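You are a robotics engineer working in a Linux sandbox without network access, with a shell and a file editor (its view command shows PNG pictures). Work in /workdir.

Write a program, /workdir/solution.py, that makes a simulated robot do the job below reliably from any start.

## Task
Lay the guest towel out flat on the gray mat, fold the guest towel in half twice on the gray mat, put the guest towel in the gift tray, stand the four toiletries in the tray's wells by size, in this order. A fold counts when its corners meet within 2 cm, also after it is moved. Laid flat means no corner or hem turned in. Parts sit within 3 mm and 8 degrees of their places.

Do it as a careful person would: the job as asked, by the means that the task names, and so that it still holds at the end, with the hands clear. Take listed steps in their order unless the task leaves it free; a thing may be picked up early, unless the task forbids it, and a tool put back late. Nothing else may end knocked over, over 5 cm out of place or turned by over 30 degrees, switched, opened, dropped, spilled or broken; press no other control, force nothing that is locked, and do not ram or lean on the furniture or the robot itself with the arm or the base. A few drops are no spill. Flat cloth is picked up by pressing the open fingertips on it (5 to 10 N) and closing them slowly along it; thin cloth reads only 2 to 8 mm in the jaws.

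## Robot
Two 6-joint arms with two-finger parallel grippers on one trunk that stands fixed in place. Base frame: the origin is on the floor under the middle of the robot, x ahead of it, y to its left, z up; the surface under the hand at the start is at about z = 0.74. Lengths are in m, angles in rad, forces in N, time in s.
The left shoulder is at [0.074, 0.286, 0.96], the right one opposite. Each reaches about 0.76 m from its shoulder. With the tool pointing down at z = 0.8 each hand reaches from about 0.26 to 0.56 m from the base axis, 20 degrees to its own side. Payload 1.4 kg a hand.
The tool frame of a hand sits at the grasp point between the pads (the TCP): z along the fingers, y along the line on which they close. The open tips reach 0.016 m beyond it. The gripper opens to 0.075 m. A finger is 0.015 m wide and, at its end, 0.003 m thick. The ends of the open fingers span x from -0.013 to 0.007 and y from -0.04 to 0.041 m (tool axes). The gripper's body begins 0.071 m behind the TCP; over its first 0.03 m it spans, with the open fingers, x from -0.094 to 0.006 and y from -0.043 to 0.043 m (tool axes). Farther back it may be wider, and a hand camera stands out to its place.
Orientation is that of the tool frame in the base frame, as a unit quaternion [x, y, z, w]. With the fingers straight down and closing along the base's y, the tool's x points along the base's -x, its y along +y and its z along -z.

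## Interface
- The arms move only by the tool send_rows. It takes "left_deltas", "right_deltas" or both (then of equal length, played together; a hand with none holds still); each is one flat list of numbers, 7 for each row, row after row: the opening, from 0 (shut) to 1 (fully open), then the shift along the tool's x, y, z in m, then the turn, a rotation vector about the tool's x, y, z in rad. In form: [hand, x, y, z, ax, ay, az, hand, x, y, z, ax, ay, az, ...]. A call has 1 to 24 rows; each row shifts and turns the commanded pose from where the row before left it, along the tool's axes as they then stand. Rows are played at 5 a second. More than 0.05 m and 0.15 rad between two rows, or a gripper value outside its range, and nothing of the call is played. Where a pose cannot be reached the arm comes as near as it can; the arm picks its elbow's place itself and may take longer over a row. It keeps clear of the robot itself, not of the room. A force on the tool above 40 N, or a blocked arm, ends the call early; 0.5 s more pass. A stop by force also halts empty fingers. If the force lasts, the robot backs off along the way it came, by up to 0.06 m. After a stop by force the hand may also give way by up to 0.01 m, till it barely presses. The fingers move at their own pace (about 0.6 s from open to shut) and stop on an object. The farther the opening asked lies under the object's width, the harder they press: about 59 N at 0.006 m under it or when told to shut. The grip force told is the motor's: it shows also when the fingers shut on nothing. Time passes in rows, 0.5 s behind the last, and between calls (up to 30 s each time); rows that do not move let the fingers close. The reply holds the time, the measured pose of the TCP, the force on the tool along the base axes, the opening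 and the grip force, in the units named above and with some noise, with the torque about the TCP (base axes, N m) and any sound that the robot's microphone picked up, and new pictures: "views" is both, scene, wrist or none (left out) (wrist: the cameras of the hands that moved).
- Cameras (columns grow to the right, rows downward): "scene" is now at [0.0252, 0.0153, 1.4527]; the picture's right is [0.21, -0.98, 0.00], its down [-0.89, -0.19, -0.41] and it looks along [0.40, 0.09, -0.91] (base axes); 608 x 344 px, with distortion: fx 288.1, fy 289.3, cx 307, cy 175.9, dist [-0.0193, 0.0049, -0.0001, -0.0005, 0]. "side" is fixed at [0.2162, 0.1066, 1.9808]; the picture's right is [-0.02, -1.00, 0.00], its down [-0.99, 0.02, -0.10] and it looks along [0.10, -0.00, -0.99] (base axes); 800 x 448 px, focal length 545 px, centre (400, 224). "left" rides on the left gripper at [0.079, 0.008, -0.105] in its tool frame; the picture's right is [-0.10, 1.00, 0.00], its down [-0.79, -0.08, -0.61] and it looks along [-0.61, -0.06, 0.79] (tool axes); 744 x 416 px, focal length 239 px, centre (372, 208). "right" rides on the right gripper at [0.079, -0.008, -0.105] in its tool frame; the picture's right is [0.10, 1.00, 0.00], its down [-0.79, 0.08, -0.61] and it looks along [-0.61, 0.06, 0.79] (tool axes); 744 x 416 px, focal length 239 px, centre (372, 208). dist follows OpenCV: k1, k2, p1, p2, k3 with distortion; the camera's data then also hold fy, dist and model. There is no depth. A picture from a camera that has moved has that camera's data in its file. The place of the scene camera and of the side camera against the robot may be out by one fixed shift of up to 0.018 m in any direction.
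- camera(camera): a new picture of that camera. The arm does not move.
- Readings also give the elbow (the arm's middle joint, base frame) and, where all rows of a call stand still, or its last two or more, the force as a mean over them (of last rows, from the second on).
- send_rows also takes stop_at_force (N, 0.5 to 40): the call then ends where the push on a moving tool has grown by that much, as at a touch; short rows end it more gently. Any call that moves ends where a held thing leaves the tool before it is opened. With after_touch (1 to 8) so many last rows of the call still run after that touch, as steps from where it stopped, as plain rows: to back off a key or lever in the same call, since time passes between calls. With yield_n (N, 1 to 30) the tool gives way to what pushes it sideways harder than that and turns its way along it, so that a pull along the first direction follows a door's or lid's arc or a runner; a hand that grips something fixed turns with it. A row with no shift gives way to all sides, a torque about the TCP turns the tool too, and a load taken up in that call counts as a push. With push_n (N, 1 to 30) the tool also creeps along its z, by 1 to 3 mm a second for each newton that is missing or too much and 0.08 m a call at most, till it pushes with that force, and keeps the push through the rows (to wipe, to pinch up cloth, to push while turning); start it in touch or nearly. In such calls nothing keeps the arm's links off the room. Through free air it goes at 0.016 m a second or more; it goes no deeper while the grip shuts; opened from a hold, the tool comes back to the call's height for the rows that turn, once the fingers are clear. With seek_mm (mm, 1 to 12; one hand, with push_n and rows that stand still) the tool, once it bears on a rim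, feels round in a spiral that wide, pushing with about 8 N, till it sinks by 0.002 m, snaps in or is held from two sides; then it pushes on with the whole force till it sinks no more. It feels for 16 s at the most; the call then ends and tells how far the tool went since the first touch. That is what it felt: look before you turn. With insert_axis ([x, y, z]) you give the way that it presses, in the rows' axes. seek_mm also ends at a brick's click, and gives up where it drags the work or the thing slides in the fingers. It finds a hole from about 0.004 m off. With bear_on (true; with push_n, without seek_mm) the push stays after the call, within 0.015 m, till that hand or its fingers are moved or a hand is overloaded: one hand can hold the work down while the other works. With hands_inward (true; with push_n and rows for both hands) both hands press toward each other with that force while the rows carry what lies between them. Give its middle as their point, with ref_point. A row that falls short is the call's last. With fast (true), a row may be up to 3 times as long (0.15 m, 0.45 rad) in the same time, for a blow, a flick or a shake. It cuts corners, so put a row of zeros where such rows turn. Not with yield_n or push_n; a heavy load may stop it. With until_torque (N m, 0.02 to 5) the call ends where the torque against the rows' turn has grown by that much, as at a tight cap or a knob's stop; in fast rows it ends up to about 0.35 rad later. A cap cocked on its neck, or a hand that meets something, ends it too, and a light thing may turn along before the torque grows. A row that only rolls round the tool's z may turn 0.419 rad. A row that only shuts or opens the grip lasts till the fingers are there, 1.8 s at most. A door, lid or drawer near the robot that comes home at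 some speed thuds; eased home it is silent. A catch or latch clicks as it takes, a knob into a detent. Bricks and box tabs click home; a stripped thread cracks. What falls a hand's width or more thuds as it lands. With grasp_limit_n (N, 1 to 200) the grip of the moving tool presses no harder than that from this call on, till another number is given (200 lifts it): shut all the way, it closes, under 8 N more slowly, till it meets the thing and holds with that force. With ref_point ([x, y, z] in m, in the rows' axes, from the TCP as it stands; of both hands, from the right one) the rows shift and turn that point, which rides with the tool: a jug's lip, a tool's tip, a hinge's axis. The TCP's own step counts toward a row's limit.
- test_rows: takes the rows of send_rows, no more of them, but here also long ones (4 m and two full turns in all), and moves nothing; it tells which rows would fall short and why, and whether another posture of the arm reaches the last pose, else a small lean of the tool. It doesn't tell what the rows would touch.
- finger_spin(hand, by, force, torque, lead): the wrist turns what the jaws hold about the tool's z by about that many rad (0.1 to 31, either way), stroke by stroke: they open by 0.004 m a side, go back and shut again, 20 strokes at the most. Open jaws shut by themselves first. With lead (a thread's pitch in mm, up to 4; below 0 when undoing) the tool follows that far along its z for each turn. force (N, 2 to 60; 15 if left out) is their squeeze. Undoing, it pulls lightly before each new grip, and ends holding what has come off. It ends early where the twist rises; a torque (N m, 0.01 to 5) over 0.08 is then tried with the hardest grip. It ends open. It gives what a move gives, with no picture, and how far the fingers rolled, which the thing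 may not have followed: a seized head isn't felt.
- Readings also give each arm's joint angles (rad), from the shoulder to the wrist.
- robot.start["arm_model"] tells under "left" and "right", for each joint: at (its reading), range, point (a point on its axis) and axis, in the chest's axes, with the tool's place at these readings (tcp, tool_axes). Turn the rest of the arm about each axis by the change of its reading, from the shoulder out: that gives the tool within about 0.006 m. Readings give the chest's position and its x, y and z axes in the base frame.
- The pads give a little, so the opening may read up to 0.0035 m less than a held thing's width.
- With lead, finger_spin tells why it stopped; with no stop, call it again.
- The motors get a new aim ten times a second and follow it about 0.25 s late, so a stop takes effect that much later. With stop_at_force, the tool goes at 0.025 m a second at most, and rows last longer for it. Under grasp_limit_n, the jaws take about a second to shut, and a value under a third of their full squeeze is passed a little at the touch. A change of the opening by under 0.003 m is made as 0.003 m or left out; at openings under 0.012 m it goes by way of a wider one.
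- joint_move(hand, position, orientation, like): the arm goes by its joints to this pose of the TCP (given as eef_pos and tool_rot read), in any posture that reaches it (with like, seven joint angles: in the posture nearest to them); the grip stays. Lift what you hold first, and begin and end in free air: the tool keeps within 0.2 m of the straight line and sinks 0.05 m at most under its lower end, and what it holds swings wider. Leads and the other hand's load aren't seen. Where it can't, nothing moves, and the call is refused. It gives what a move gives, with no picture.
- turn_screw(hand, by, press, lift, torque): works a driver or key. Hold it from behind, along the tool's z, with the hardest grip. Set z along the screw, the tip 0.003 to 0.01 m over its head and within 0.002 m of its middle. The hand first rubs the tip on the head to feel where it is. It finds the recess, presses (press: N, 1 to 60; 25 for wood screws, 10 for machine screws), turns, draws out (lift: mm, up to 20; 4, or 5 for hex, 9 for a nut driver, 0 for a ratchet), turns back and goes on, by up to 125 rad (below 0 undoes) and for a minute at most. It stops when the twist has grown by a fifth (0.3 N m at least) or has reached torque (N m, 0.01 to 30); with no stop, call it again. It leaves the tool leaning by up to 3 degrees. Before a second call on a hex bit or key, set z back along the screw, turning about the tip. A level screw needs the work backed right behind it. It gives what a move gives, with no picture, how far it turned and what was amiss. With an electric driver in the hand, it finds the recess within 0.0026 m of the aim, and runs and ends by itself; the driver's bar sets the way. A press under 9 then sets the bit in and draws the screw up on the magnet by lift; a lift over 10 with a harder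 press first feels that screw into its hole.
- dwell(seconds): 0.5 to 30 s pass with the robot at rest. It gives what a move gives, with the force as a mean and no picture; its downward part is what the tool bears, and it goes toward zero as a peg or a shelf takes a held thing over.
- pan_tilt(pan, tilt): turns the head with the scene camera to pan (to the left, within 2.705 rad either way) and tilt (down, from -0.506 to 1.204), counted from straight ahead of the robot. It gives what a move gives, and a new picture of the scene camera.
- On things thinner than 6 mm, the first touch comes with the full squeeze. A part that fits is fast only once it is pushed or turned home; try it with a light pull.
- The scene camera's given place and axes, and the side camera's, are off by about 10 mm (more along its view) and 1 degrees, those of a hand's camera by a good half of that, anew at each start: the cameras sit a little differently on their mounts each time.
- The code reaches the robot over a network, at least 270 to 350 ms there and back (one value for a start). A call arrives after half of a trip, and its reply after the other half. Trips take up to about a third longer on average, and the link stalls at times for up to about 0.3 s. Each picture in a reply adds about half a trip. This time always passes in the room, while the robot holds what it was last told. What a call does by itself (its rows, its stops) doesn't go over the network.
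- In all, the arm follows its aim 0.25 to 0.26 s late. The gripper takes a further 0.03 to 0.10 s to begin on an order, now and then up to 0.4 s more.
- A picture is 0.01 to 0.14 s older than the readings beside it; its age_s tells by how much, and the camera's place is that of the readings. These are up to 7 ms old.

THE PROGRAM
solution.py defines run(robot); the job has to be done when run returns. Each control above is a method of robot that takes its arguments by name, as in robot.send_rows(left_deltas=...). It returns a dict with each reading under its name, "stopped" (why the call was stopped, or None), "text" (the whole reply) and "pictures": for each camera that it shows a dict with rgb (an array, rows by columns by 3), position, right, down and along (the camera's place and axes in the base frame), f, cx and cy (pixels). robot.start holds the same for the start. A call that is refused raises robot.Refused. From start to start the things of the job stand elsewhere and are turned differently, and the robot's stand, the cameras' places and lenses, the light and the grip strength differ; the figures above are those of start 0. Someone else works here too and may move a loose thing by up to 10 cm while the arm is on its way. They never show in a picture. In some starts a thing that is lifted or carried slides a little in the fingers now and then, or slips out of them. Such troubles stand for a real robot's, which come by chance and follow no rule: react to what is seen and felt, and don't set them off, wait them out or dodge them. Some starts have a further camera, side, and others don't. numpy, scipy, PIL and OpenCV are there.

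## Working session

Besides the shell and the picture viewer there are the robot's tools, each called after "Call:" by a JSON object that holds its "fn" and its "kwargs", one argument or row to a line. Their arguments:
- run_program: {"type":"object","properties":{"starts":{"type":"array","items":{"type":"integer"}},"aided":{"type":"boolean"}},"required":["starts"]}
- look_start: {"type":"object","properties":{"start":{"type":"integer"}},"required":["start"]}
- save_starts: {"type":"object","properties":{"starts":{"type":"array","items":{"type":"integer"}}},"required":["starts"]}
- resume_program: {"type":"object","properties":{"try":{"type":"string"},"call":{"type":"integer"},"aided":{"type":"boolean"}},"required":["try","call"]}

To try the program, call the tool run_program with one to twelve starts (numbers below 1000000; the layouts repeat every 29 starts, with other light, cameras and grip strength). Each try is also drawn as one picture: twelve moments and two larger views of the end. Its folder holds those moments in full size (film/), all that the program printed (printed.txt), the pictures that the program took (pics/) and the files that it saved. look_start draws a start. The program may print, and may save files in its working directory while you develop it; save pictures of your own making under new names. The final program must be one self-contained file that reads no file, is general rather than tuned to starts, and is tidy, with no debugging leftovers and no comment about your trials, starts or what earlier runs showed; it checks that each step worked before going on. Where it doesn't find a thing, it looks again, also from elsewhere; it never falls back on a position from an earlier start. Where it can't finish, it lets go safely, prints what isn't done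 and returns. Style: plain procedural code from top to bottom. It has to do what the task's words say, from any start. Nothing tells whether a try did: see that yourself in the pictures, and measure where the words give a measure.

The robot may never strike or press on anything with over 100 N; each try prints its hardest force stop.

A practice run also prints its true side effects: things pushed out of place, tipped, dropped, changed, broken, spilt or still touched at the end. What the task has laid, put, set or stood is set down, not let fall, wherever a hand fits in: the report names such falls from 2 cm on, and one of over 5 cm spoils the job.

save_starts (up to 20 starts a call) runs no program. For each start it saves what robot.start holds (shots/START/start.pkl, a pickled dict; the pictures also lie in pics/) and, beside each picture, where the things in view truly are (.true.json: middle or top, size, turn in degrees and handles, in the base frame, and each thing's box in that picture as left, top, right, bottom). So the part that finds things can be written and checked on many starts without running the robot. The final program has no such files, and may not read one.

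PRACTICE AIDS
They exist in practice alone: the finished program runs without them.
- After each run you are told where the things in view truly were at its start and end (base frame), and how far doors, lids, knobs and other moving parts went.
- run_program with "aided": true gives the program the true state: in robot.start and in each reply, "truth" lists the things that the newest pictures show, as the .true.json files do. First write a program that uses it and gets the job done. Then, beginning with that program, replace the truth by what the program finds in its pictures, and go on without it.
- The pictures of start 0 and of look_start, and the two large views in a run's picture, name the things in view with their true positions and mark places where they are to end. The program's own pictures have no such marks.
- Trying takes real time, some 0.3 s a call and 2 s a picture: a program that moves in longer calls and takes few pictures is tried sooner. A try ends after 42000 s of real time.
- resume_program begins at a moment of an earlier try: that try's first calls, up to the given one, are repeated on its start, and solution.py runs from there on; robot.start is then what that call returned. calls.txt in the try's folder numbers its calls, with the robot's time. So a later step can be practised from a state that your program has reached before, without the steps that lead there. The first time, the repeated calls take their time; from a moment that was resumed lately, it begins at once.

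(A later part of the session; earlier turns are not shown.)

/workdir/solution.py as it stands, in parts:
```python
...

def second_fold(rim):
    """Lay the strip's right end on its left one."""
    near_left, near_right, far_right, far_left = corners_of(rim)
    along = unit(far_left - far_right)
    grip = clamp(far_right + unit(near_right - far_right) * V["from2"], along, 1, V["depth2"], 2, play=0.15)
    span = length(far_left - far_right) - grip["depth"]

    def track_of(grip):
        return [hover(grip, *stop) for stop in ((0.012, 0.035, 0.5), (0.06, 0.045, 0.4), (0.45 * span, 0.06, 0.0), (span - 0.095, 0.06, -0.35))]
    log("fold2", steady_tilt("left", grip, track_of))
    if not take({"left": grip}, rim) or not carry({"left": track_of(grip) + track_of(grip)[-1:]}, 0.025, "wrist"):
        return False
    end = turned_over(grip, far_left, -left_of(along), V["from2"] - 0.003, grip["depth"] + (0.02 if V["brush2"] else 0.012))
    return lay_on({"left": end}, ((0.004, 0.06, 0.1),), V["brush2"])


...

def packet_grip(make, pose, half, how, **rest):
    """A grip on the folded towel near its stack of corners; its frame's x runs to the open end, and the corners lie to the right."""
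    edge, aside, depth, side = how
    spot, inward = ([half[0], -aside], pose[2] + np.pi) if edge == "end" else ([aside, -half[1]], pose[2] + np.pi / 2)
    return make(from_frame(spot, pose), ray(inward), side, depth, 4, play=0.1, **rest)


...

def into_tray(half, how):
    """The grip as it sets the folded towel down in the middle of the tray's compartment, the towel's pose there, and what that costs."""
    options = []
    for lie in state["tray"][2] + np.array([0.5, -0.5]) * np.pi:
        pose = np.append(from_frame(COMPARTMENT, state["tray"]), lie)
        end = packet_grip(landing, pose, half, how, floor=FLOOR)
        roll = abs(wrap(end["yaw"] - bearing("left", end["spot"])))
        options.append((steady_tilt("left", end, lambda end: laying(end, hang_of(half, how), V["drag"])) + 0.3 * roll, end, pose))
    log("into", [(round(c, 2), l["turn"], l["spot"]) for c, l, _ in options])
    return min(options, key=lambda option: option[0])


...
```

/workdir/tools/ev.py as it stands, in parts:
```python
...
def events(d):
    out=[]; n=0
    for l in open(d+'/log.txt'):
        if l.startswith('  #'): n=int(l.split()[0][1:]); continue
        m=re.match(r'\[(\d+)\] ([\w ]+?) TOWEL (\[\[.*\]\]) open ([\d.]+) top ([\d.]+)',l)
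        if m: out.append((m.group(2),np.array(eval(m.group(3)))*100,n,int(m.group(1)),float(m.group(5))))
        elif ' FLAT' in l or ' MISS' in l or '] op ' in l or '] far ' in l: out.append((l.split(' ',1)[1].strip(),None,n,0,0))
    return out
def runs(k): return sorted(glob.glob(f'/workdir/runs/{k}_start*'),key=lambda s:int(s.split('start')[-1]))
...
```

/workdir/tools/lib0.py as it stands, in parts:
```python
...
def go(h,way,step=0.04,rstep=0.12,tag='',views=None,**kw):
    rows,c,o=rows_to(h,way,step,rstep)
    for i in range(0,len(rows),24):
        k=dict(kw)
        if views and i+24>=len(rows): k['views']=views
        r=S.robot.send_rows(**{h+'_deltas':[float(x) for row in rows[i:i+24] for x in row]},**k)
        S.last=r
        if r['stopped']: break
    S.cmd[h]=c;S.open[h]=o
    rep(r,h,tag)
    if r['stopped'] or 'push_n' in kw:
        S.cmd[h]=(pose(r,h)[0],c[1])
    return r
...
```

```bash
cd /workdir; python - <<'E'
import re
s=open('runs/018_start71/solution.py').read()
i=s.index('def second_fold'); print(s[i:s.index('\ndef ',i+10)][:2600])
E
cd tools; cat > f2old.py <<'E'
import sys,numpy as np
from ev import events,runs,span
for r in sys.argv[1:]:
  for d in runs(r):
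    E=events(d); tags=[e[0] for e in E]
    if 'arc' not in tags: continue
    k=tags.index('fold1'); c=E[k][1]; y=np.argsort(c[:,1]); R=y[:2][np.argsort(c[y[:2],2])]; L=y[2:][np.argsort(c[y[2:],2])]
    print(d.split('start')[-1],' | '.join('%s d(%+.1f %+.1f) 3(%+.1f %+.1f %.0f) 4(%+.1f %+.1f %.0f)'%(e[0][:3],*(e[1][L[0]]-c[L[0]])[:2],*(e[1][R[1]]-e[1][L[0]]),*(e[1][R[0]]-e[1][L[0]])) for e in E[k+1:tags.index('fold2')+1] if e[1] is not None and e[0] in('hover2','pinned','fold2')))
E
python f2old.py 018 019
```

```text
def second_fold(rim):
    """Lay the strip's right end on its left one."""
    near_left, near_right, far_right, far_left = corners_of(rim)
    along = unit(far_left - far_right)
    grip = clamp(far_right + unit(near_right - far_right) * V["from2"], along, 1, V["depth2"], 2, play=0.15)
    crease = length(far_left - far_right) / 2 - grip["depth"]

    def track_of(grip):
        return [hover(grip, 0.012, 0.035, V["cant"] * 0.8), *arc(grip, crease, crease - 0.02, V["high2"])]
    log("fold2", steady_tilt("left", grip, track_of))
    end = mirrored(grip, far_left + unit(near_left - far_left) * V["from2"] - along * V["short2"], 2)
    fit_turn("left", end)
    if not take("left", grip, rim):
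        return False
    for k, stop in enumerate(track_of(grip)):
        if not carry({"left": [stop]}, 0.025, DEV_BOTH if k == 2 else None):
            return False
        if k == 2: tw("arc")
    if not carry({"left": [hover(end, 0.005, 0.045, 0.3)]}, 0.025, DEV_BOTH):
        return False
    tw("hover2")
    set_down({"left": end})
    return True


22 hov d(+0.3 -0.5) 3(+0.1 -2.2 7) 4(-2.0 -2.5 6) | pin d(+0.9 +0.3) 3(-0.4 -2.6 3) 4(-2.5 -2.4 2) | fol d(+0.9 +0.0) 3(-0.4 +1.5 1) 4(-0.9 -0.4 2)
71 hov d(-0.1 -0.2) 3(-0.1 -1.8 7) 4(-1.9 -3.5 6) | pin d(+0.3 +0.9) 3(-1.1 -1.2 4) 4(-2.8 -4.0 3) | fol d(+0.6 +0.7) 3(-1.4 +2.7 0) 4(-1.9 +1.8 2)
173 hov d(-0.2 +0.6) 3(+1.3 -3.3 5) 4(-2.3 -6.0 3) | pin d(+0.5 +3.0) 3(+0.3 -4.2 2) 4(-3.8 -6.1 2) | fol d(+0.9 +2.4) 3(-1.1 +2.4 0) 4(-4.3 +0.5 5)
176 hov d(+0.5 -0.9) 3(+0.8 -1.4 7) 4(-2.1 -2.5 5) | pin d(+1.3 +0.1) 3(+0.1 -2.5 4) 4(-2.9 -2.4 1) | fol d(+1.5 -0.5) 3(+0.0 +1.8 1) 4(-2.2 +1.0 3)
339 hov d(+0.2 +0.0) 3(-1.3 -1.8 6) 4(-4.1 -4.8 4) | pin d(+1.8 +1.0) 3(-2.5 -1.7 4) 4(-6.1 -3.5 2) | fol d(+2.2 +0.2) 3(-2.1 +2.3 1) 4(-3.5 +0.5 3)
111 hov d(-0.1 +0.4) 3(+0.0 -5.0 5) 4(-1.5 -6.7 3) | pin d(+1.3 +2.7) 3(-1.3 -6.3 2) 4(-3.0 -7.4 2) | fol d(+1.5 +2.5) 3(-2.3 +3.5 1) 4(-3.8 +1.3 2)
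191 hov d(+0.1 -0.9) 3(+0.2 -2.8 8) 4(-2.5 -3.8 5) | pin d(+0.8 -0.4) 3(-0.5 -3.3 4) 4(-3.4 -3.2 2) | fol d(+1.0 -1.0) 3(-0.5 +1.7 1) 4(-3.0 +0.5 3)
275 hov d(-0.2 +0.3) 3(-0.5 -5.6 6) 4(+0.0 -6.6 5) | pin d(+1.2 +1.3) 3(-2.2 -5.9 2) 4(-2.2 -7.0 2) | fol d(+1.5 +1.2) 3(-2.3 +1.1 1) 4(-1.3 -1.1 2)
369 hov d(-0.2 +1.3) 3(-5.4 -6.5 7) 4(+0.3 -9.3 5) | pin d(-0.5 +4.2) 3(-5.5 -9.2 5) 4(+0.3 -10.7 2) | fol d(-0.4 +4.0) 3(-5.5 -2.4 2) 4(+0.5 -4.9 1)
```

```bash
cd /workdir; for n in 1175 1265 1329 1359; do echo == $n; grep -vE '^  #' runs/026_start$n/log.txt | awk '/\] op /{p=1} /nipped/{if(p)print substr($0,1,150);p=0} p' | grep -E "op |down|closed|nipped|squeeze|drift" | cut -c1-170; done; for n in 747 841 999 1035; do echo == $n; grep -vE '^  #' runs/025_start$n/log.txt | grep -B4 nipped | grep -E "down|closed|nipped" | cut -c1-170; done; python - <<'E'
s=open('runs/025_start999/solution.py').read()
i=s.index('def packet_grip') if 'def packet_grip' in s else s.index('def into_tray'); print(s[i:i+900])
E
```

```text
== 1175
[419] op ('hem', 0.0, 0.045, 1)
[423] drift left [0.005 0.006] [-4.7981  0.85    0.    ] [0.4426 0.5675]
[433] down left [-0.0015  0.0023  0.0055] [1.4939 0.2419 0.8788] [-10.0, -5.3, 9.7]
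[438] closed left [0.0006 0.0001 0.0059] 0.008 [10.8, 1.8, 2.2]
[438] nipped TOWEL [[0.472, 0.664, 0.743], [0.462, 0.671, 0.749], [0.476, 0.644, 0.748], [0.502, 0.638, 0.769]] open 0.26 top 0.782 edges [0.014 0.03 
== 1265
[398] op ('end', 0.01, 0.05, -1)
[402] drift left [0.003  0.0075] [0.1135 0.9    0.    ] [0.4648 0.6943]
[412] down left [ 0.0004 -0.      0.0088] [ 0.102  -0.2176  0.9183] [-4.3, -0.2, 10.1]
[419] squeeze 20.4
[419] closed left [-0.0024  0.0011  0.0143] 0.0083 [-3.5, -3.7, 4.9]
[419] nipped TOWEL [[0.504, 0.732, 0.743], [0.492, 0.732, 0.755], [0.506, 0.735, 0.76], [0.521, 0.719, 0.773]] open 0.26 top 0.781 edges [0.017 0.015 
== 1329
[446] op ('end', 0.025, 0.05, -1)
[450] drift left [0.0065 0.0015] [0.1744 0.45   0.    ] [0.3691 0.6365]
[458] down left [-0.0002 -0.0001  0.0036] [ 0.1736 -0.2122  0.4484] [-1.4, 2.2, 9.2]
[463] closed left [0.0011 0.0016 0.0043] 0.0075 [-5.6, -8.2, 6.4]
[463] nipped TOWEL [[0.411, 0.674, 0.771], [0.398, 0.672, 0.784], [0.401, 0.654, 0.742], [0.386, 0.65, 0.748]] open 0.26 top 0.784 edges [0.018 0.046 
== 1359
[360] op ('end', 0.025, 0.05, -1)
[364] drift left [0.0165 0.0035] [-0.0604  0.7     0.    ] [0.427  0.6198]
[373] down left [-0.0005  0.0003  0.0046] [-0.0538 -0.2234  0.7109] [-0.1, 5.2, 9.5]
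[378] closed left [0.0016 0.0067 0.0089] 0.0086 [4.9, 7.2, 2.1]
[378] nipped TOWEL [[0.454, 0.646, 0.75], [0.45, 0.64, 0.754], [0.449, 0.65, 0.77], [0.466, 0.655, 0.775]] open 0.24 top 0.789 edges [0.008 0.019 0.01
[402] op ('hem', 0.035, 0.045, 1)
[406] drift left [-0.001  0.012] [1.262 0.4   0.   ] [0.4162 0.6062]
[416] down left [-0.0017  0.0013  0.0028] [1.2594 0.2386 0.4076] [0.0, -0.2, 10.8]
[421] closed left [-0.0055  0.0002  0.0065] 0.0086 [-3.9, -2.3, 4.4]
[421] nipped TOWEL [[0.445, 0.636, 0.743], [0.437, 0.632, 0.758], [0.447, 0.647, 0.77], [0.451, 0.638, 0.784]] open 0.24 top 0.786 edges [0.017 0.022 
== 747
[348] down left [ 0.0005  0.003  -0.0008] [ 0.0232  0.201  -0.0022] [-0.2, -1.7, 9.8]
[353] closed left [-0.0047  0.0052  0.0021] 0.0144 [-4.6, -1.8, 8.7]
[353] nipped TOWEL [[0.422, 0.497, 0.743], [0.427, 0.498, 0.749], [0.425, 0.505, 0.756], [0.43, 0.475, 0.772]] open 0.22 top 0.786 edges [0.008 0.01  0.034 0.037] diag [0
== 841
[318] down left [ 0.0007  0.0022 -0.    ] [-0.1264  0.1994  0.0007] [-3.0, -1.4, 15.6]
[324] closed left [-0.0041  0.0044  0.0011] 0.0146 [-2.4, -1.6, 6.1]
[324] nipped TOWEL [[0.466, 0.492, 0.743], [0.451, 0.495, 0.749], [0.466, 0.494, 0.75], [0.481, 0.462, 0.75]] open 0.24 top 0.784 edges [0.016 0.015 0.035 0.034] diag [0.
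== 999
[302] down left [ 0.0005  0.004  -0.0005] [ 0.1271  0.2295 -0.0006] [-3.6, -2.0, 12.4]
[306] closed left [-0.0001 -0.0032 -0.0007] 0.0156 [6.1, -1.8, -0.9]
[306] nipped TOWEL [[0.431, 0.514, 0.743], [0.432, 0.512, 0.751], [0.426, 0.518, 0.758], [0.435, 0.499, 0.767]] open 0.23 top 0.78 edges [0.008 0.011 0.023 0.029] diag [0
== 1035
[379] down left [-0.0023  0.0021  0.0017] [-0.226   0.2251 -0.0126] [-3.2, -2.0, 11.8]
[385] closed left [-0.0035  0.0063  0.0028] 0.0112 [-3.6, -1.0, 6.1]
[385] nipped TOWEL [[0.5, 0.541, 0.754], [0.48, 0.543, 0.764], [0.491, 0.528, 0.743], [0.489, 0.537, 0.747]] open 0.23 top 0.783 edges [0.022 0.028 0.01  0.014] diag [0.0
def into_tray(grip, middle):
    """The grip as it sets the folded towel down in the middle of the tray's compartment, and what that costs."""
    from_middle = in_frame(grip["spot"] - grip["inward"] * grip["depth"], np.append(middle, heading(grip["inward"])))
    options = []
    for lie in state["tray"][2] + np.array([0.5, -0.5]) * np.pi:
        edge_at = from_frame(from_middle, np.append(from_frame(COMPARTMENT, state["tray"]), lie))
        end = landing(edge_at, ray(lie), grip["side"], grip["depth"], grip["layers"], FLOOR, 0.1)
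        roll = abs(wrap(end["yaw"] - bearing("left", edge_at)))
        options.append((steady_tilt("left", end, lambda end: laying(end, HANG, V["drag"])) + 0.3 * roll, end))
    log("into", [(round(c, 2), l["turn"], l["spot"]) for c, l in options])
    return min(options, key=lambda option: option[0])[::-1]


def carry_to_tray(rim):
    """Hang the folded to
```

```bash
cd /workdir
for n in 1074 1141; do echo == $n; grep -vE '^  #' runs/026_start$n/log.txt | sed -E 's/TOWEL (\[\[.*\]\]) open ([0-9.]+).*/\1 \2/' | grep -vE "\] (set|down|stretch|place|survey)" | cut -c1-150 | tail -n +2 | head -42; done
```

```text
== 1074
[14] stock [0.3985 0.0124 4.7035] [('pot', 'off [  1.6 -16.4  -6.7] tilt 0/23'), ('tube', 'off [-5.8 -0.1  0. ] tilt 0/0'), ('balm', 'off [-1.4 -0.3 -
[14] look [[0.353, 0.488, 0.743], [0.325, 0.331, 0.743], [0.294, 0.279, 0.743], [0.407, 0.476, 0.787]] 0.31
[14] uneven [11.8227 12.1575  1.154   3.3149  0.    ] 0.30941777997689757
[24] drift left [-0.001  -0.0025] [0.8961 0.     0.    ] [0.3282 0.2749]
[38] closed left [-0.0041 -0.0021  0.0013] 0.0032 [2.0, 0.3, 4.4]
[38] anchor [0.2547 0.1371 0.1949] [-0.13   -0.2467] 0.39 [ 0.1949 -0.15    0.45  ]
[54] look [[0.518, 0.438, 0.744], [0.296, 0.358, 0.743], [0.254, 0.166, 0.761], [0.411, 0.263, 0.764]] 0.58
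[54] uneven [10.6115  9.1958  0.6815  3.9895  0.    ] 0.5542635658914733
[54] pair BC 0.64 14.6 0.19416487838947616 [0.02, 0.02] 1.833126827421062 1.4098957121867561
[54] pair AB 1.84 13.2 0.2327573844156187 [0.02, 0.02] 1.6367796953157467 1.833126827421062
[54] pair C- 2.49 10.89 0.26791789787171766 [0.02, 0.02] 1.4098957121867561 2.1587989303424644
[54] pair -A 4.76 15.83 0.23407691043757411 [0.02, 0.02] 2.1587989303424644 1.6367796953157467
[59] drift left [-0.0035 -0.008 ] [ 0.4497 -0.45    0.    ] [0.2827 0.1487]
[73] squeeze 8.0
[73] closed left [-0.004  -0.0005  0.0071] 0.005 [3.4, 1.8, 2.8]
[73] anchor [0.3    0.1819 0.1949] [-0.1025 -0.0945] 0.0 [0.1949 0.     0.    ]
[96] look [[0.48, 0.435, 0.743], [0.232, 0.384, 0.743], [0.316, 0.2, 0.753], [0.321, 0.439, 0.779]] 0.4
[96] uneven [16.6972 10.6612  2.7607  2.9908  0.    ] 0.38254576942108304
[96] pair -C -0.16 0.4 0.2316031087874256 [0.02, 0.02] 1.649338127720969 1.62772955128575
[100] drift right [-0.0045  0.003 ] [2.0969 0.4    0.    ] [0.3258 0.2339]
[115] squeeze 10.1
[115] closed right [-0.0027 -0.0013 -0.0004] 0.005 [3.9, 7.1, 3.8]
[120] drift left None [1.4877 0.     0.    ] [0.2717 0.4035]
[120] MISS
[139] look [[0.453, 0.346, 0.743], [0.221, 0.241, 0.751], [0.283, 0.191, 0.75], [0.325, 0.395, 0.747]] 0.29
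[139] uneven [19.3783 11.5184  0.7198  4.715   0.    ] 0.28278080158337243
[139] pair C- 0.22 0.3 0.21388782106515575 [0.02, 0.02] 1.5560915044170451 1.7945016038976997
[143] drift right [-0.0045  0.0025] [0.7266 0.3    0.    ] [0.2811 0.2283]
[156] closed right [ 0.0009  0.0011 -0.0016] 0.0029 [2.2, 1.0, 10.3]
[162] drift left [-0.006 -0.002] [0.3859 0.     0.    ] [0.4431 0.3141]
[176] closed left [-0.0008 -0.0004  0.0036] 0.0043 [-5.0, -0.5, 6.3]
[184] hung1 [[0.357, 0.55, 0.99], [0.367, 0.467, 0.807], [0.351, 0.181, 1.023], [0.37, 0.302, 0.862]] 0.27
[184] spread 0.004499195227940622 0.05 [np.float64(0.2669771560359221), np.float64(0.6813530129942188)] [array([1.5657, 0.1   , 0.    ]), array([1.565
[207] look [[0.302, 0.564, 0.743], [0.482, 0.468, 0.751], [0.269, 0.17, 0.743], [0.4, 0.297, 0.743]] 0.57
[207] uneven [13.1085  4.193   1.2035  2.4657  0.    ] 0.5434809500247372
[212] drift left [-0.0025 -0.001 ] [-0.2826  0.      0.    ] [0.2734 0.531 ]
[226] squeeze 17.0
[226] closed left [-0.0037 -0.0008  0.0048] 0.005 [-1.6, -2.1, 9.7]
[226] anchor [0.3    0.1819 0.1949] [-0.0308 -0.2031] 0.0 [0.1949 0.     0.    ]
[245] look [[0.34, 0.162, 0.753], [0.404, 0.341, 0.743], [0.334, 0.376, 0.743], [0.424, 0.496, 0.743]] 0.45
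[245] uneven [11.6404  7.5339  1.8623  2.9706  0.    ] 0.43986063005112397
[245] pair -A 0.41 0.15 0.33149358968161086 [0.02, 0.02] 2.055717321819764 1.8423959185549725
== 1141
[14] stock [0.4687 0.0667 3.095 ] [('pot', 'off [ 0.7 -1.4 -1. ] tilt 0/0'), ('tube', 'off [-1.1 -4.   0. ] tilt 0/0'), ('balm', 'off [ 1.2 -1.7 -0.5]
[14] look [[0.353, 0.538, 0.743], [0.325, 0.381, 0.743], [0.294, 0.329, 0.743], [0.407, 0.526, 0.787]] 0.31
[14] uneven [11.5134 12.3053  1.6055  3.3733  0.    ] 0.30770658090053643
[24] drift left [-0.0005 -0.001 ] [0.9003 0.     0.    ] [0.3296 0.3253]
[39] squeeze 19.1
[39] closed left [-0.002  -0.0032  0.0001] 0.0061 [0.6, 1.5, 2.7]
[39] anchor [0.2547 0.1783 0.1956] [-0.1313 -0.2516] 0.1 [ 0.1956 -0.1     0.    ]
[56] look [[0.485, 0.514, 0.744], [0.287, 0.407, 0.743], [0.244, 0.179, 0.768], [0.425, 0.327, 0.752]] 0.64
[56] uneven [7.4236 8.8437 2.383  1.445  0.    ] 0.6078055418109888
[56] pair BC 0.08 0.3 0.2354230235129948 [0.02, 0.02] 1.8925468811915387 1.4543048661002465
[61] drift right [-0.001  0.003] [0.967 0.25  0.   ] [0.2836 0.1715]
[73] closed right [-0.0009  0.0017  0.0079] 0.0041 [0.2, 9.0, 10.0]
[78] drift left None [ 2.4503 -0.05    0.    ] [0.3228 0.409 ]
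[78] MISS
[95] look [[0.476, 0.488, 0.744], [0.224, 0.441, 0.743], [0.273, 0.434, 0.768], [0.406, 0.353, 0.748]] 0.38
[95] uneven [19.8517 11.7313  0.8124  1.7175  0.    ] 0.22482681840673432
[95] pair B- 1.05 33.2 0.23352944139872406 [0.02, 0.02] 1.7825278220241842 1.121433460381487
[95] pair -- 1.54 79.06 0.15021318184500335 [0.02, 0.02] 1.121433460381487 1.20987858521276
[95] pair -- 3.31 55.94 0.1998499437077731 [0.02, 0.02] 2.1921199262207116 1.121433460381487
[95] pair -B 4.25 81.32 0.13630847369111002 [0.02, 0.02] 1.8925468811915387 1.7825278220241842
[99] drift left [-0.0025 -0.0015] [ 0.2247 -0.15    0.    ] [0.2521 0.4169]
[112] closed left [-0.0019  0.0032  0.0013] 0.0029 [-2.5, -2.0, 5.8]
[112] anchor [0.2997 0.1781 0.1956] [-0.0476 -0.2269] 0.1 [0.1956 0.1    0.    ]
[125] MISS
[129] look [[0.442, 0.542, 0.777], [0.32, 0.332, 0.759], [0.349, 0.563, 0.754], [0.359, 0.666, 0.743]] 0.37
[129] uneven [10.7559 11.3404  1.2442  5.5011  0.    ] 0.346363186541317
[133] drift left [-0.0025 -0.001 ] [1.8158 0.     0.    ] [0.3432 0.3595]
[147] closed left [ 0.0052 -0.0041  0.0049] 0.0052 [3.2, 1.5, -2.2]
[147] anchor [0.2997 0.1781 0.1956] [-0.0714 -0.3263] 0.1 [0.1956 0.1    0.    ]
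[161] MISS
[165] look [[0.301, 0.5, 0.743], [0.352, 0.285, 0.743], [0.374, 0.627, 0.771], [0.481, 0.644, 0.743]] 0.47
[165] uneven [12.7457  4.0736  1.6083  3.6988  0.    ] 0.4215322447633109
[171] drift left [-0.0035  0.012 ] [1.865 0.    0.   ] [0.3719 0.3104]
[175] MISS
[178] look [[0.301, 0.5, 0.743], [0.352, 0.285, 0.743], [0.374, 0.627, 0.771], [0.481, 0.644, 0.743]] 0.47
[178] uneven [15.8055  4.9954  1.1856  4.3159  0.    ] 0.33294161306284453
[184] drift left [-0.001  0.002] [1.7359 0.     0.    ] [0.3712 0.3098]
[188] MISS
[191] look [[0.301, 0.5, 0.743], [0.352, 0.285, 0.743], [0.374, 0.627, 0.771], [0.481, 0.644, 0.743]] 0.47
[191] uneven [15.0431  4.1457  1.464   4.097   0.    ] 0.322158997196116
[198] drift left [-0.0005  0.001 ] [1.8296 0.     0.    ] [0.3729 0.3098]
[202] MISS
```

```bash
cd /workdir; awk '/^\[147\] anchor/{p=1} p' runs/026_start1141/log.txt | grep -E "^  #|MISS" | sed -E 's/ real=[0-9]+//; s/send_rows //; s/_deltas//g' | cut -c1-230 | head -24; echo; grep -E "force on the tool|blocked|other arm" runs/026_start1297/log.txt | sed -E 's/ real=[0-9]+//; s/send_rows //; s/_deltas//g' | cut -c1-230 | head -5
```

```text
  #66 t=152.6 {'left': 24} l [0.3803, 0.6293, 1.0346] F[9.1, 6.3, 5.1] w0.0052 g49.7   []
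  #67 t=157.8 {'left': 24} l [0.3344, 0.336, 0.8251] F[-0.1, 27.4, 6.3] w0.0049 g50.1  ['NOTE left hand out of reach, approached as far as the arm can: row 21 (row 21: the arm would meet the other arm; short by 0.006 m and 0.017 r
  #68 t=158.9 {'left': 3} l [0.3344, 0.3347, 0.8248] F[2.1, 27.3, 5.4] w0.0049 g49.9  ['NOTE left hand out of reach, approached as far as the arm can: row 1 (row 1: the arm would meet the other arm; short by 0.049 m and 0.087 rad)
  #69 t=160.0 {'left': 2} l [0.3344, 0.3345, 0.8248] F[1.6, 26.7, 4.2] w0.0049 g50.5  ['NOTE left hand out of reach, approached as far as the arm can: row 1 (row 1: the arm would meet the other arm; short by 0.05 m and 0.052 rad)'
  #70 t=161.1 {'left': 1} l [0.3343, 0.3343, 0.8248] F[0.6, 25.7, 3.5] w0.0049 g49.9  ['NOTE left hand out of reach, approached as far as the arm can: row 1 (row 1: the arm would meet the other arm; short by 0.051 m and 0.017 rad)
[161] MISS
  #71 t=163.4 {'left': 6} l [0.3338, 0.304, 0.8784] F[0.4, -1.6, -3.1] w0.0401 g0.0   []
  #72 t=164.8 {'left': 17, 'right': 17, 'fast': True} l [0.3313, 0.3035, 0.8849] F[-0.1, -0.3, 2.8] w0.0401 g0.0 r [0.3869, 0.3703, 0.832] F[12.1, 20.2, -0.3] w0.0265 g0.1 stopped in row 2 (right hand): the force on the tool passe
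  #73 t=None camera {'camera': 'scene'}   ['094_scene.png']
  #74 t=168.3 {'left': 13, 'fast': True, 'views': 'wrist'} l [0.328, 0.2923, 0.8938] F[-2.4, -6.4, 2.0] w0.0745 g0.0  ['NOTE left hand out of reach, approached as far as the arm can: row 9 (row 9: the arm would meet the other arm;
  #75 t=169.5 {'left': 4, 'fast': True, 'views': 'wrist'} l [0.3283, 0.2918, 0.8939] F[0.6, -5.5, 3.5] w0.0745 g0.1  ['NOTE left hand out of reach, approached as far as the arm can: row 1 (row 1: the arm would meet the other arm; 
  #76 t=171.2 {'left': 3, 'fast': True, 'views': 'wrist'} l [0.3284, 0.2917, 0.8937] F[-0.6, -5.9, 2.7] w0.0745 g0.0   ['097_left.png']
  #77 t=173.1 {'left': 3} l [0.3335, 0.2928, 0.8939] F[-9.2, -8.2, -0.5] w0.0622 g0.0  ['NOTE left hand out of reach, approached as far as the arm can: row 1 (row 1: the arm would meet the other arm; short by 0.051 m and 0.14 rad)
  #78 t=174.2 {'left': 2} l [0.3374, 0.2943, 0.8942] F[3.1, -3.8, 2.3] w0.0498 g0.0  ['NOTE left hand out of reach, approached as far as the arm can: row 1 (row 1: the arm would meet the other arm; short by 0.048 m and 0.122 rad)'
  #79 t=175.2 {'left': 1} l [0.3409, 0.2968, 0.8937] F[-2.8, -6.1, 0.3] w0.0374 g0.0  ['NOTE left hand out of reach, approached as far as the arm can: row 1 (row 1: the arm would meet the other arm; short by 0.051 m and 0.087 rad)
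[175] MISS
  #80 t=176.4 {'left': 17, 'right': 17, 'fast': True} l [0.3409, 0.2969, 0.8937] F[-2.6, -5.4, -0.4] w0.0374 g0.2 r [0.3895, 0.3679, 0.827] F[11.6, 20.1, -0.5] w0.0265 g0.1  ['NOTE right hand out of reach, approached as far as the
  #81 t=177.7 {'left': 16, 'right': 16, 'fast': True} l [0.3389, 0.2959, 0.8955] F[1.8, 0.7, 1.8] w0.0378 g0.1 r [0.3902, 0.3672, 0.8243] F[13.1, 20.7, -0.4] w0.0265 g0.0 stopped in row 2 (right hand): the force on the tool passed
  #82 t=None camera {'camera': 'scene'}   ['104_scene.png']
  #83 t=179.9 {'left': 9, 'fast': True, 'views': 'wrist'} l [0.3402, 0.294, 0.8738] F[-1.6, -1.6, 9.9] w0.0376 g0.0  ['NOTE left hand out of reach, approached as far as the arm can: row 3 (row 3: the arm would meet the other arm; 
  #84 t=181.1 {'left': 6, 'fast': True, 'views': 'wrist'} l [0.3404, 0.2939, 0.8736] F[-2.8, -2.2, 9.4] w0.0376 g0.0  ['NOTE left hand out of reach, approached as far as the arm can: row 1 (row 1: the arm would meet the other arm;
  #85 t=182.5 {'left': 5, 'fast': True, 'views': 'wrist'} l [0.3318, 0.289, 0.8731] F[-6.2, -3.1, 6.7] w0.074 g0.0  ['NOTE left hand out of reach, approached as far as the arm can: row 1 (row 1: the arm would meet the other arm; s
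  #86 t=184.3 {'left': 4, 'fast': True, 'views': 'wrist'} l [0.3318, 0.289, 0.8732] F[-5.5, -2.1, 7.7] w0.0742 g0.1   ['108_left.png']
  #87 t=186.1 {'left': 3} l [0.3346, 0.2907, 0.8725] F[-5.7, -2.6, 5.6] w0.0626 g0.1  ['NOTE left hand out of reach, approached as far as the arm can: row 1 (row 1: the arm would meet the other arm; short by 0.049 m and 0.105 rad)

  #50 t=112.1 {'right': 6} r [0.427, 0.3755, 0.9162] F[4.1, 6.0, -4.0] w0.0401 g0.0 stopped in row 6 (right hand): the force on the tool passed its limit at 40 N (the reading  []
  #76 t=179.9 {'right': 24} r [0.4282, 0.2834, 0.8903] F[6.3, 7.3, 1.7] w0.0023 g56.3 stopped in row 13 (right hand): the force on the tool passed its limit at 40 N (the readin  []
  #97 t=223.3 {'right': 24} r [0.4351, 0.3828, 0.9466] F[7.3, -10.2, 10.0] w0.0023 g56.2  ['NOTE right hand out of reach, approached as far as the arm can: row 1 (row 1: the arm would meet the other arm; short by 0.003 m and 0.052
  #98 t=224.3 {'right': 24} r [0.4337, 0.3828, 0.9427] F[7.8, -13.9, 10.1] w0.0023 g55.8  ['NOTE right hand out of reach, approached as far as the arm can: row 1 (row 1: the arm would meet the other arm; short by 0.003 m and 0.052
  #99 t=226.4 {'right': 6} r [0.4098, 0.3962, 0.9803] F[-0.2, -4.3, 4.8] w0.0401 g0.1  ['NOTE right hand out of reach, approached as far as the arm can: row 6 (row 6: the arm would meet the other arm; short by 0.01 m and 0.035 rad
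```

```bash
cd /workdir; cp -r src tmp/src_ctx12; cat tools/sub.py tools/build.sh; sed -n 1,200p tools/fake.py | cut -c1-200 | head -70; grep -n "def ground" -A12 src/j_things.py; grep -n "^def " src/j_things.py src/k_wells.py | cut -c1-110
```

```text
def sub(f,a,b):
    s=open(f).read(); assert s.count(a)==1,(f,a,s.count(a)); open(f,'w').write(s.replace(a,b))
#!/bin/bash
cd /workdir; cat $(for n in "$@"; do echo src/$n.py; done) > solution.py; python -m py_compile solution.py && wc -l solution.py
# offline smoke test: flat-shaded pictures, perfect arms, towel follows a script
import sys,pickle,numpy as np,os,json,importlib.util,cv2,copy,time
sys.path.insert(0,'/workdir/tools')
import viz
from scipy.spatial.transform import Rotation as Rot
class Fake:
    class Refused(Exception): pass
    def __init__(s,n,mod):
        s.start=pickle.load(open(f'/workdir/shots/{n%29}/start.pkl','rb')); s.m=mod; s.T=viz.truth(n)
        s.start['truth']=list(s.T.values()); s.r=dict(s.start); s.k=0; s.mount={}; s.releases=0; s.held=False; s.shut=False
        for h in('left','right'):
            p,R=s.pose(s.start,h); q=s.start['pictures'][h]; s.mount[h]=R.T@(np.array(q['position'])-p),R.T@np.column_stack([q['right'],q['down'],q['along']])
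        s.head=dict(s.start['pictures']['scene']); s.mat=np.array(s.T['gray mat_top']['top'][:2])
    def pose(s,r,h): return np.array(r[h+'_eef_pos']),Rot.from_quat(r[h+'_tool_rot']).as_matrix()
    def towel(s):
        k=s.releases-1; m=s.m; f=lambda P:m.from_frame(np.array(P),m.state['place'])
        if k<0:
            e=pickle.load(open('/workdir/tmp/rims.pkl','rb'))[0]; o=s.mat-[0.371,0.19]; return e[4][:,:2]+o,e[2][::3]+o
        if k==0: P=f([[0.06,0.15],[0.06,-0.18],[0.3,-0.06],[0.31,0.15]]); return P[[3,0,1,2]],P
        if k==1 and s.held and s.r['left_eef_pos'][2]>0.79 and s.r['right_eef_pos'][2]>0.79 and s.r['left_grip_width']<0.01 and s.r['right_grip_width']<0.01: P=f([[0.02,0.188],[0.02,-0.188],[0.155,-0.
        elif k==1: P=f([[0,0.188],[0,-0.188],[0.258,-0.188],[0.258,0.188]])
        elif k==2: P=f([[0.02,0.188],[0.02,-0.188],[0.15,-0.188],[0.15,0.188]])
        else: P=f([[0.025,0.188],[0.025,0.005],[0.155,0.005],[0.155,0.188]])
        return P,P
    def render(s,name,r):
        q=dict(s.head if name=='scene' else s.start['pictures'][name])
        if name!='scene':
            p,R=s.pose(r,name); cp,cR=s.mount[name]; A=R@cR; q.update(position=p+R@cp,right=A[:,0],down=A[:,1],along=A[:,2])
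        q={k:(np.array(v) if isinstance(v,list) else v) for k,v in q.items()}
        if q.get('dist') is None: q.pop('dist',None)
        im=np.zeros_like(q['rgb']); im[:]=(200,155,105)
        def poly(P,col):
            P=np.concatenate([np.linspace(a,b,20) for a,b in zip(P,np.roll(P,-1,0))]); uv=viz.proj(q,P)-0.5; uv=np.clip(uv[np.isfinite(uv).all(1)],-9000,9000)
            if len(uv)>2: cv2.fillPoly(im,[np.round(uv*16).astype(np.int32)],col,cv2.LINE_AA,4)
        poly(viz.rect(s.mat,[0.4,0.9],0,0.7413)[::30],(150,150,150))
        b=s.T['black prep board']; poly(viz.rect(b['centre'],b['size'],b['yaw'],0.75)[::30],(70,70,72))
        b=s.T['gift tray']; poly(viz.rect(b['centre'],b['size'],b['yaw'],0.774)[::30],(105,80,70))
        P=s.towel()[1]; poly(np.c_[P,np.full(len(P),0.745)],(160,135,200))
        if name!='scene':
            for side in(1,-1):
                uv=viz.proj(q,p+s.m.finger_points(r[name+'_grip_width']+0.002,side)@R.T)-0.5; cv2.fillConvexPoly(im,cv2.convexHull(np.round(uv).astype(np.int32)),(35,35,35))
        q['rgb']=im; return q
    def done(s,r,cams):
        r['pictures']={c:s.render(c,r) for c in cams}; t=copy.deepcopy(s.start['truth'])
        for x in t:
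            if x['name']=='guest towel': x['own_corners']=np.c_[s.towel()[0],np.full(4,0.743)].tolist(); x['lies_open']=1.0 if s.releases==2 else 0.4
        r['truth']=t; s.r=r; return r
    def pan_tilt(s,pan,tilt):
        a=np.array([np.cos(pan)*np.cos(tilt),np.sin(pan)*np.cos(tilt),-np.sin(tilt)]); r=np.array([np.sin(pan),-np.cos(pan),0])
        s.head.update(along=a,right=r,down=np.cross(a,r)); return s.done(dict(s.r),['scene'])
    def camera(s,camera): return s.done(dict(s.r),[camera])
    def send_rows(s,**k):
        r=dict(s.r); lim=3 if k.get('fast') else 1; s.k+=1; hs=[h for h in('left','right') if h+'_deltas' in k]; r['stopped']=None; r['text']=''
        for h in hs:
            p,R=s.pose(r,h)
            rows=np.array(k[h+'_deltas']).reshape(-1,7); assert 1<=len(rows)<=24
            bad=9;room=9
            for row in rows:
                assert np.linalg.norm(row[1:4])<=0.05*lim+1e-9 and np.linalg.norm(row[4:])<=0.15*lim+1e-9
                p=p+R@row[1:4];R=R@Rot.from_rotvec(row[4:]).as_matrix()
                bad=min(bad,s.m.reach_margin(h,p,R)); room=min(room,s.m.clearance(p+s.m.hand_points(h,row[0]*0.075)@R.T).min())
            if bad<0 or room<0: print('  call',s.k,h,'margin',round(float(bad),3),'room',round(float(room),3),p.round(3),s.m.joint_angles(h,p,R)[0].round(1))
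            if 'push_n' in k: p=p+R[:,2]*(0.7445-p[2]-0.016*R[2,2])/R[2,2]; s.held=True
            r[h+'_eef_pos']=p.tolist();r[h+'_tool_rot']=Rot.from_matrix(R).as_quat().tolist();r[h+'_grip_width']=max(0.005,row[0]*0.075)
        if s.held and 'push_n' not in k and row[0]>0.1 and all(r[h+'_grip_width']>0.01 for h in('left','right')) and s.shut: s.held=False; s.releases+=1
        s.shut=any(r[h+'_grip_width']<0.01 for h in('left','right'))
        r['time_s']+=len(rows)*0.2+0.9
        return s.done(r,{'wrist':hs,'scene':['scene'],'both':hs+['scene']}.get(k.get('views'),[]))
for n in map(int,sys.argv[1:]):
    d=f'/workdir/tmp/fake_start{n}'; os.system(f'rm -rf {d}; mkdir -p {d}/pics'); os.chdir(d); t0=time.time()
79:def ground(xy):
80-    """The height of what a toiletry would rest on at this place."""
81-    return max([MAT_TOP] + [top for name, (pose, half, _, top) in state["solids"].items()
82-                            if name not in TOILETRIES and box_distance(in_frame(xy, pose), half) < 0])
83-
84-
85-def thing_pixels(view, name, foot, axes):
86-    """The pixels that show a toiletry's body, and those that show its cap."""
87-    radius, _, top_radius, neck, height = TOILETRIES[name][:5]
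88-    ring = ray(np.arange(16) * np.pi / 8)
89-    body, cap = (covered(view, foot + np.vstack([at(ring * r, a), at(ring * r, b)]) @ axes.T)
90-                 for r, a, b in ((radius, 0.0, neck), (top_radius, neck, height)))
91-    return (body & ~cap, cap) if (view["p"] - foot) @ axes[:, 2] > neck else (body, cap & ~body)
src/j_things.py:13:def own_colour(view, name):
src/j_things.py:24:def upright(axis):
src/j_things.py:29:def thing_outline(name, eye):
src/j_things.py:48:def grain(layers, faint):
src/j_things.py:56:def fit_thing(view, name, foot, axes, spread):
src/j_things.py:79:def ground(xy):
src/j_things.py:85:def thing_pixels(view, name, foot, axes):
src/j_things.py:94:def find_thing(view, name, middle, size):
src/j_things.py:126:def note_thing(name, foot, axes):
src/j_things.py:136:def without_things(view, names):
src/k_wells.py:10:def note_tray(pose):
src/k_wells.py:17:def well(name, tray=None):
src/k_wells.py:21:def without_load(view):
src/k_wells.py:26:def other_views():
src/k_wells.py:41:def shows(view, name, foot, axes):
src/k_wells.py:47:def take_stock(stood):
src/k_wells.py:69:def tray_near(view):
src/k_wells.py:75:def grasp_pose(name, foot, axes, spin, lean):
src/k_wells.py:81:def best_spin(hand, name, foot, axes, lean, spare):
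src/k_wells.py:95:def plan_move(name):
src/k_wells.py:110:def free_spots(name):
src/k_wells.py:121:def close_look(hand, name):
src/k_wells.py:146:def approach(name):
src/k_wells.py:166:def pick(hand, name, p, R):
src/k_wells.py:180:def in_hand(hand, name, held):
src/k_wells.py:196:def standing_pose(hand, held, foot):
src/k_wells.py:203:def held_lean(held):
src/k_wells.py:207:def bring(hand, name, held, goal):
src/k_wells.py:230:def well_in_view(hand, name):
src/k_wells.py:248:def set_upright(hand, name, held, spot=None):
src/k_wells.py:280:def release(hand, name):
src/k_wells.py:287:def in_well(hand, name):
src/k_wells.py:300:def stand_in_well(name):
src/k_wells.py:325:def stand_toiletries():
```

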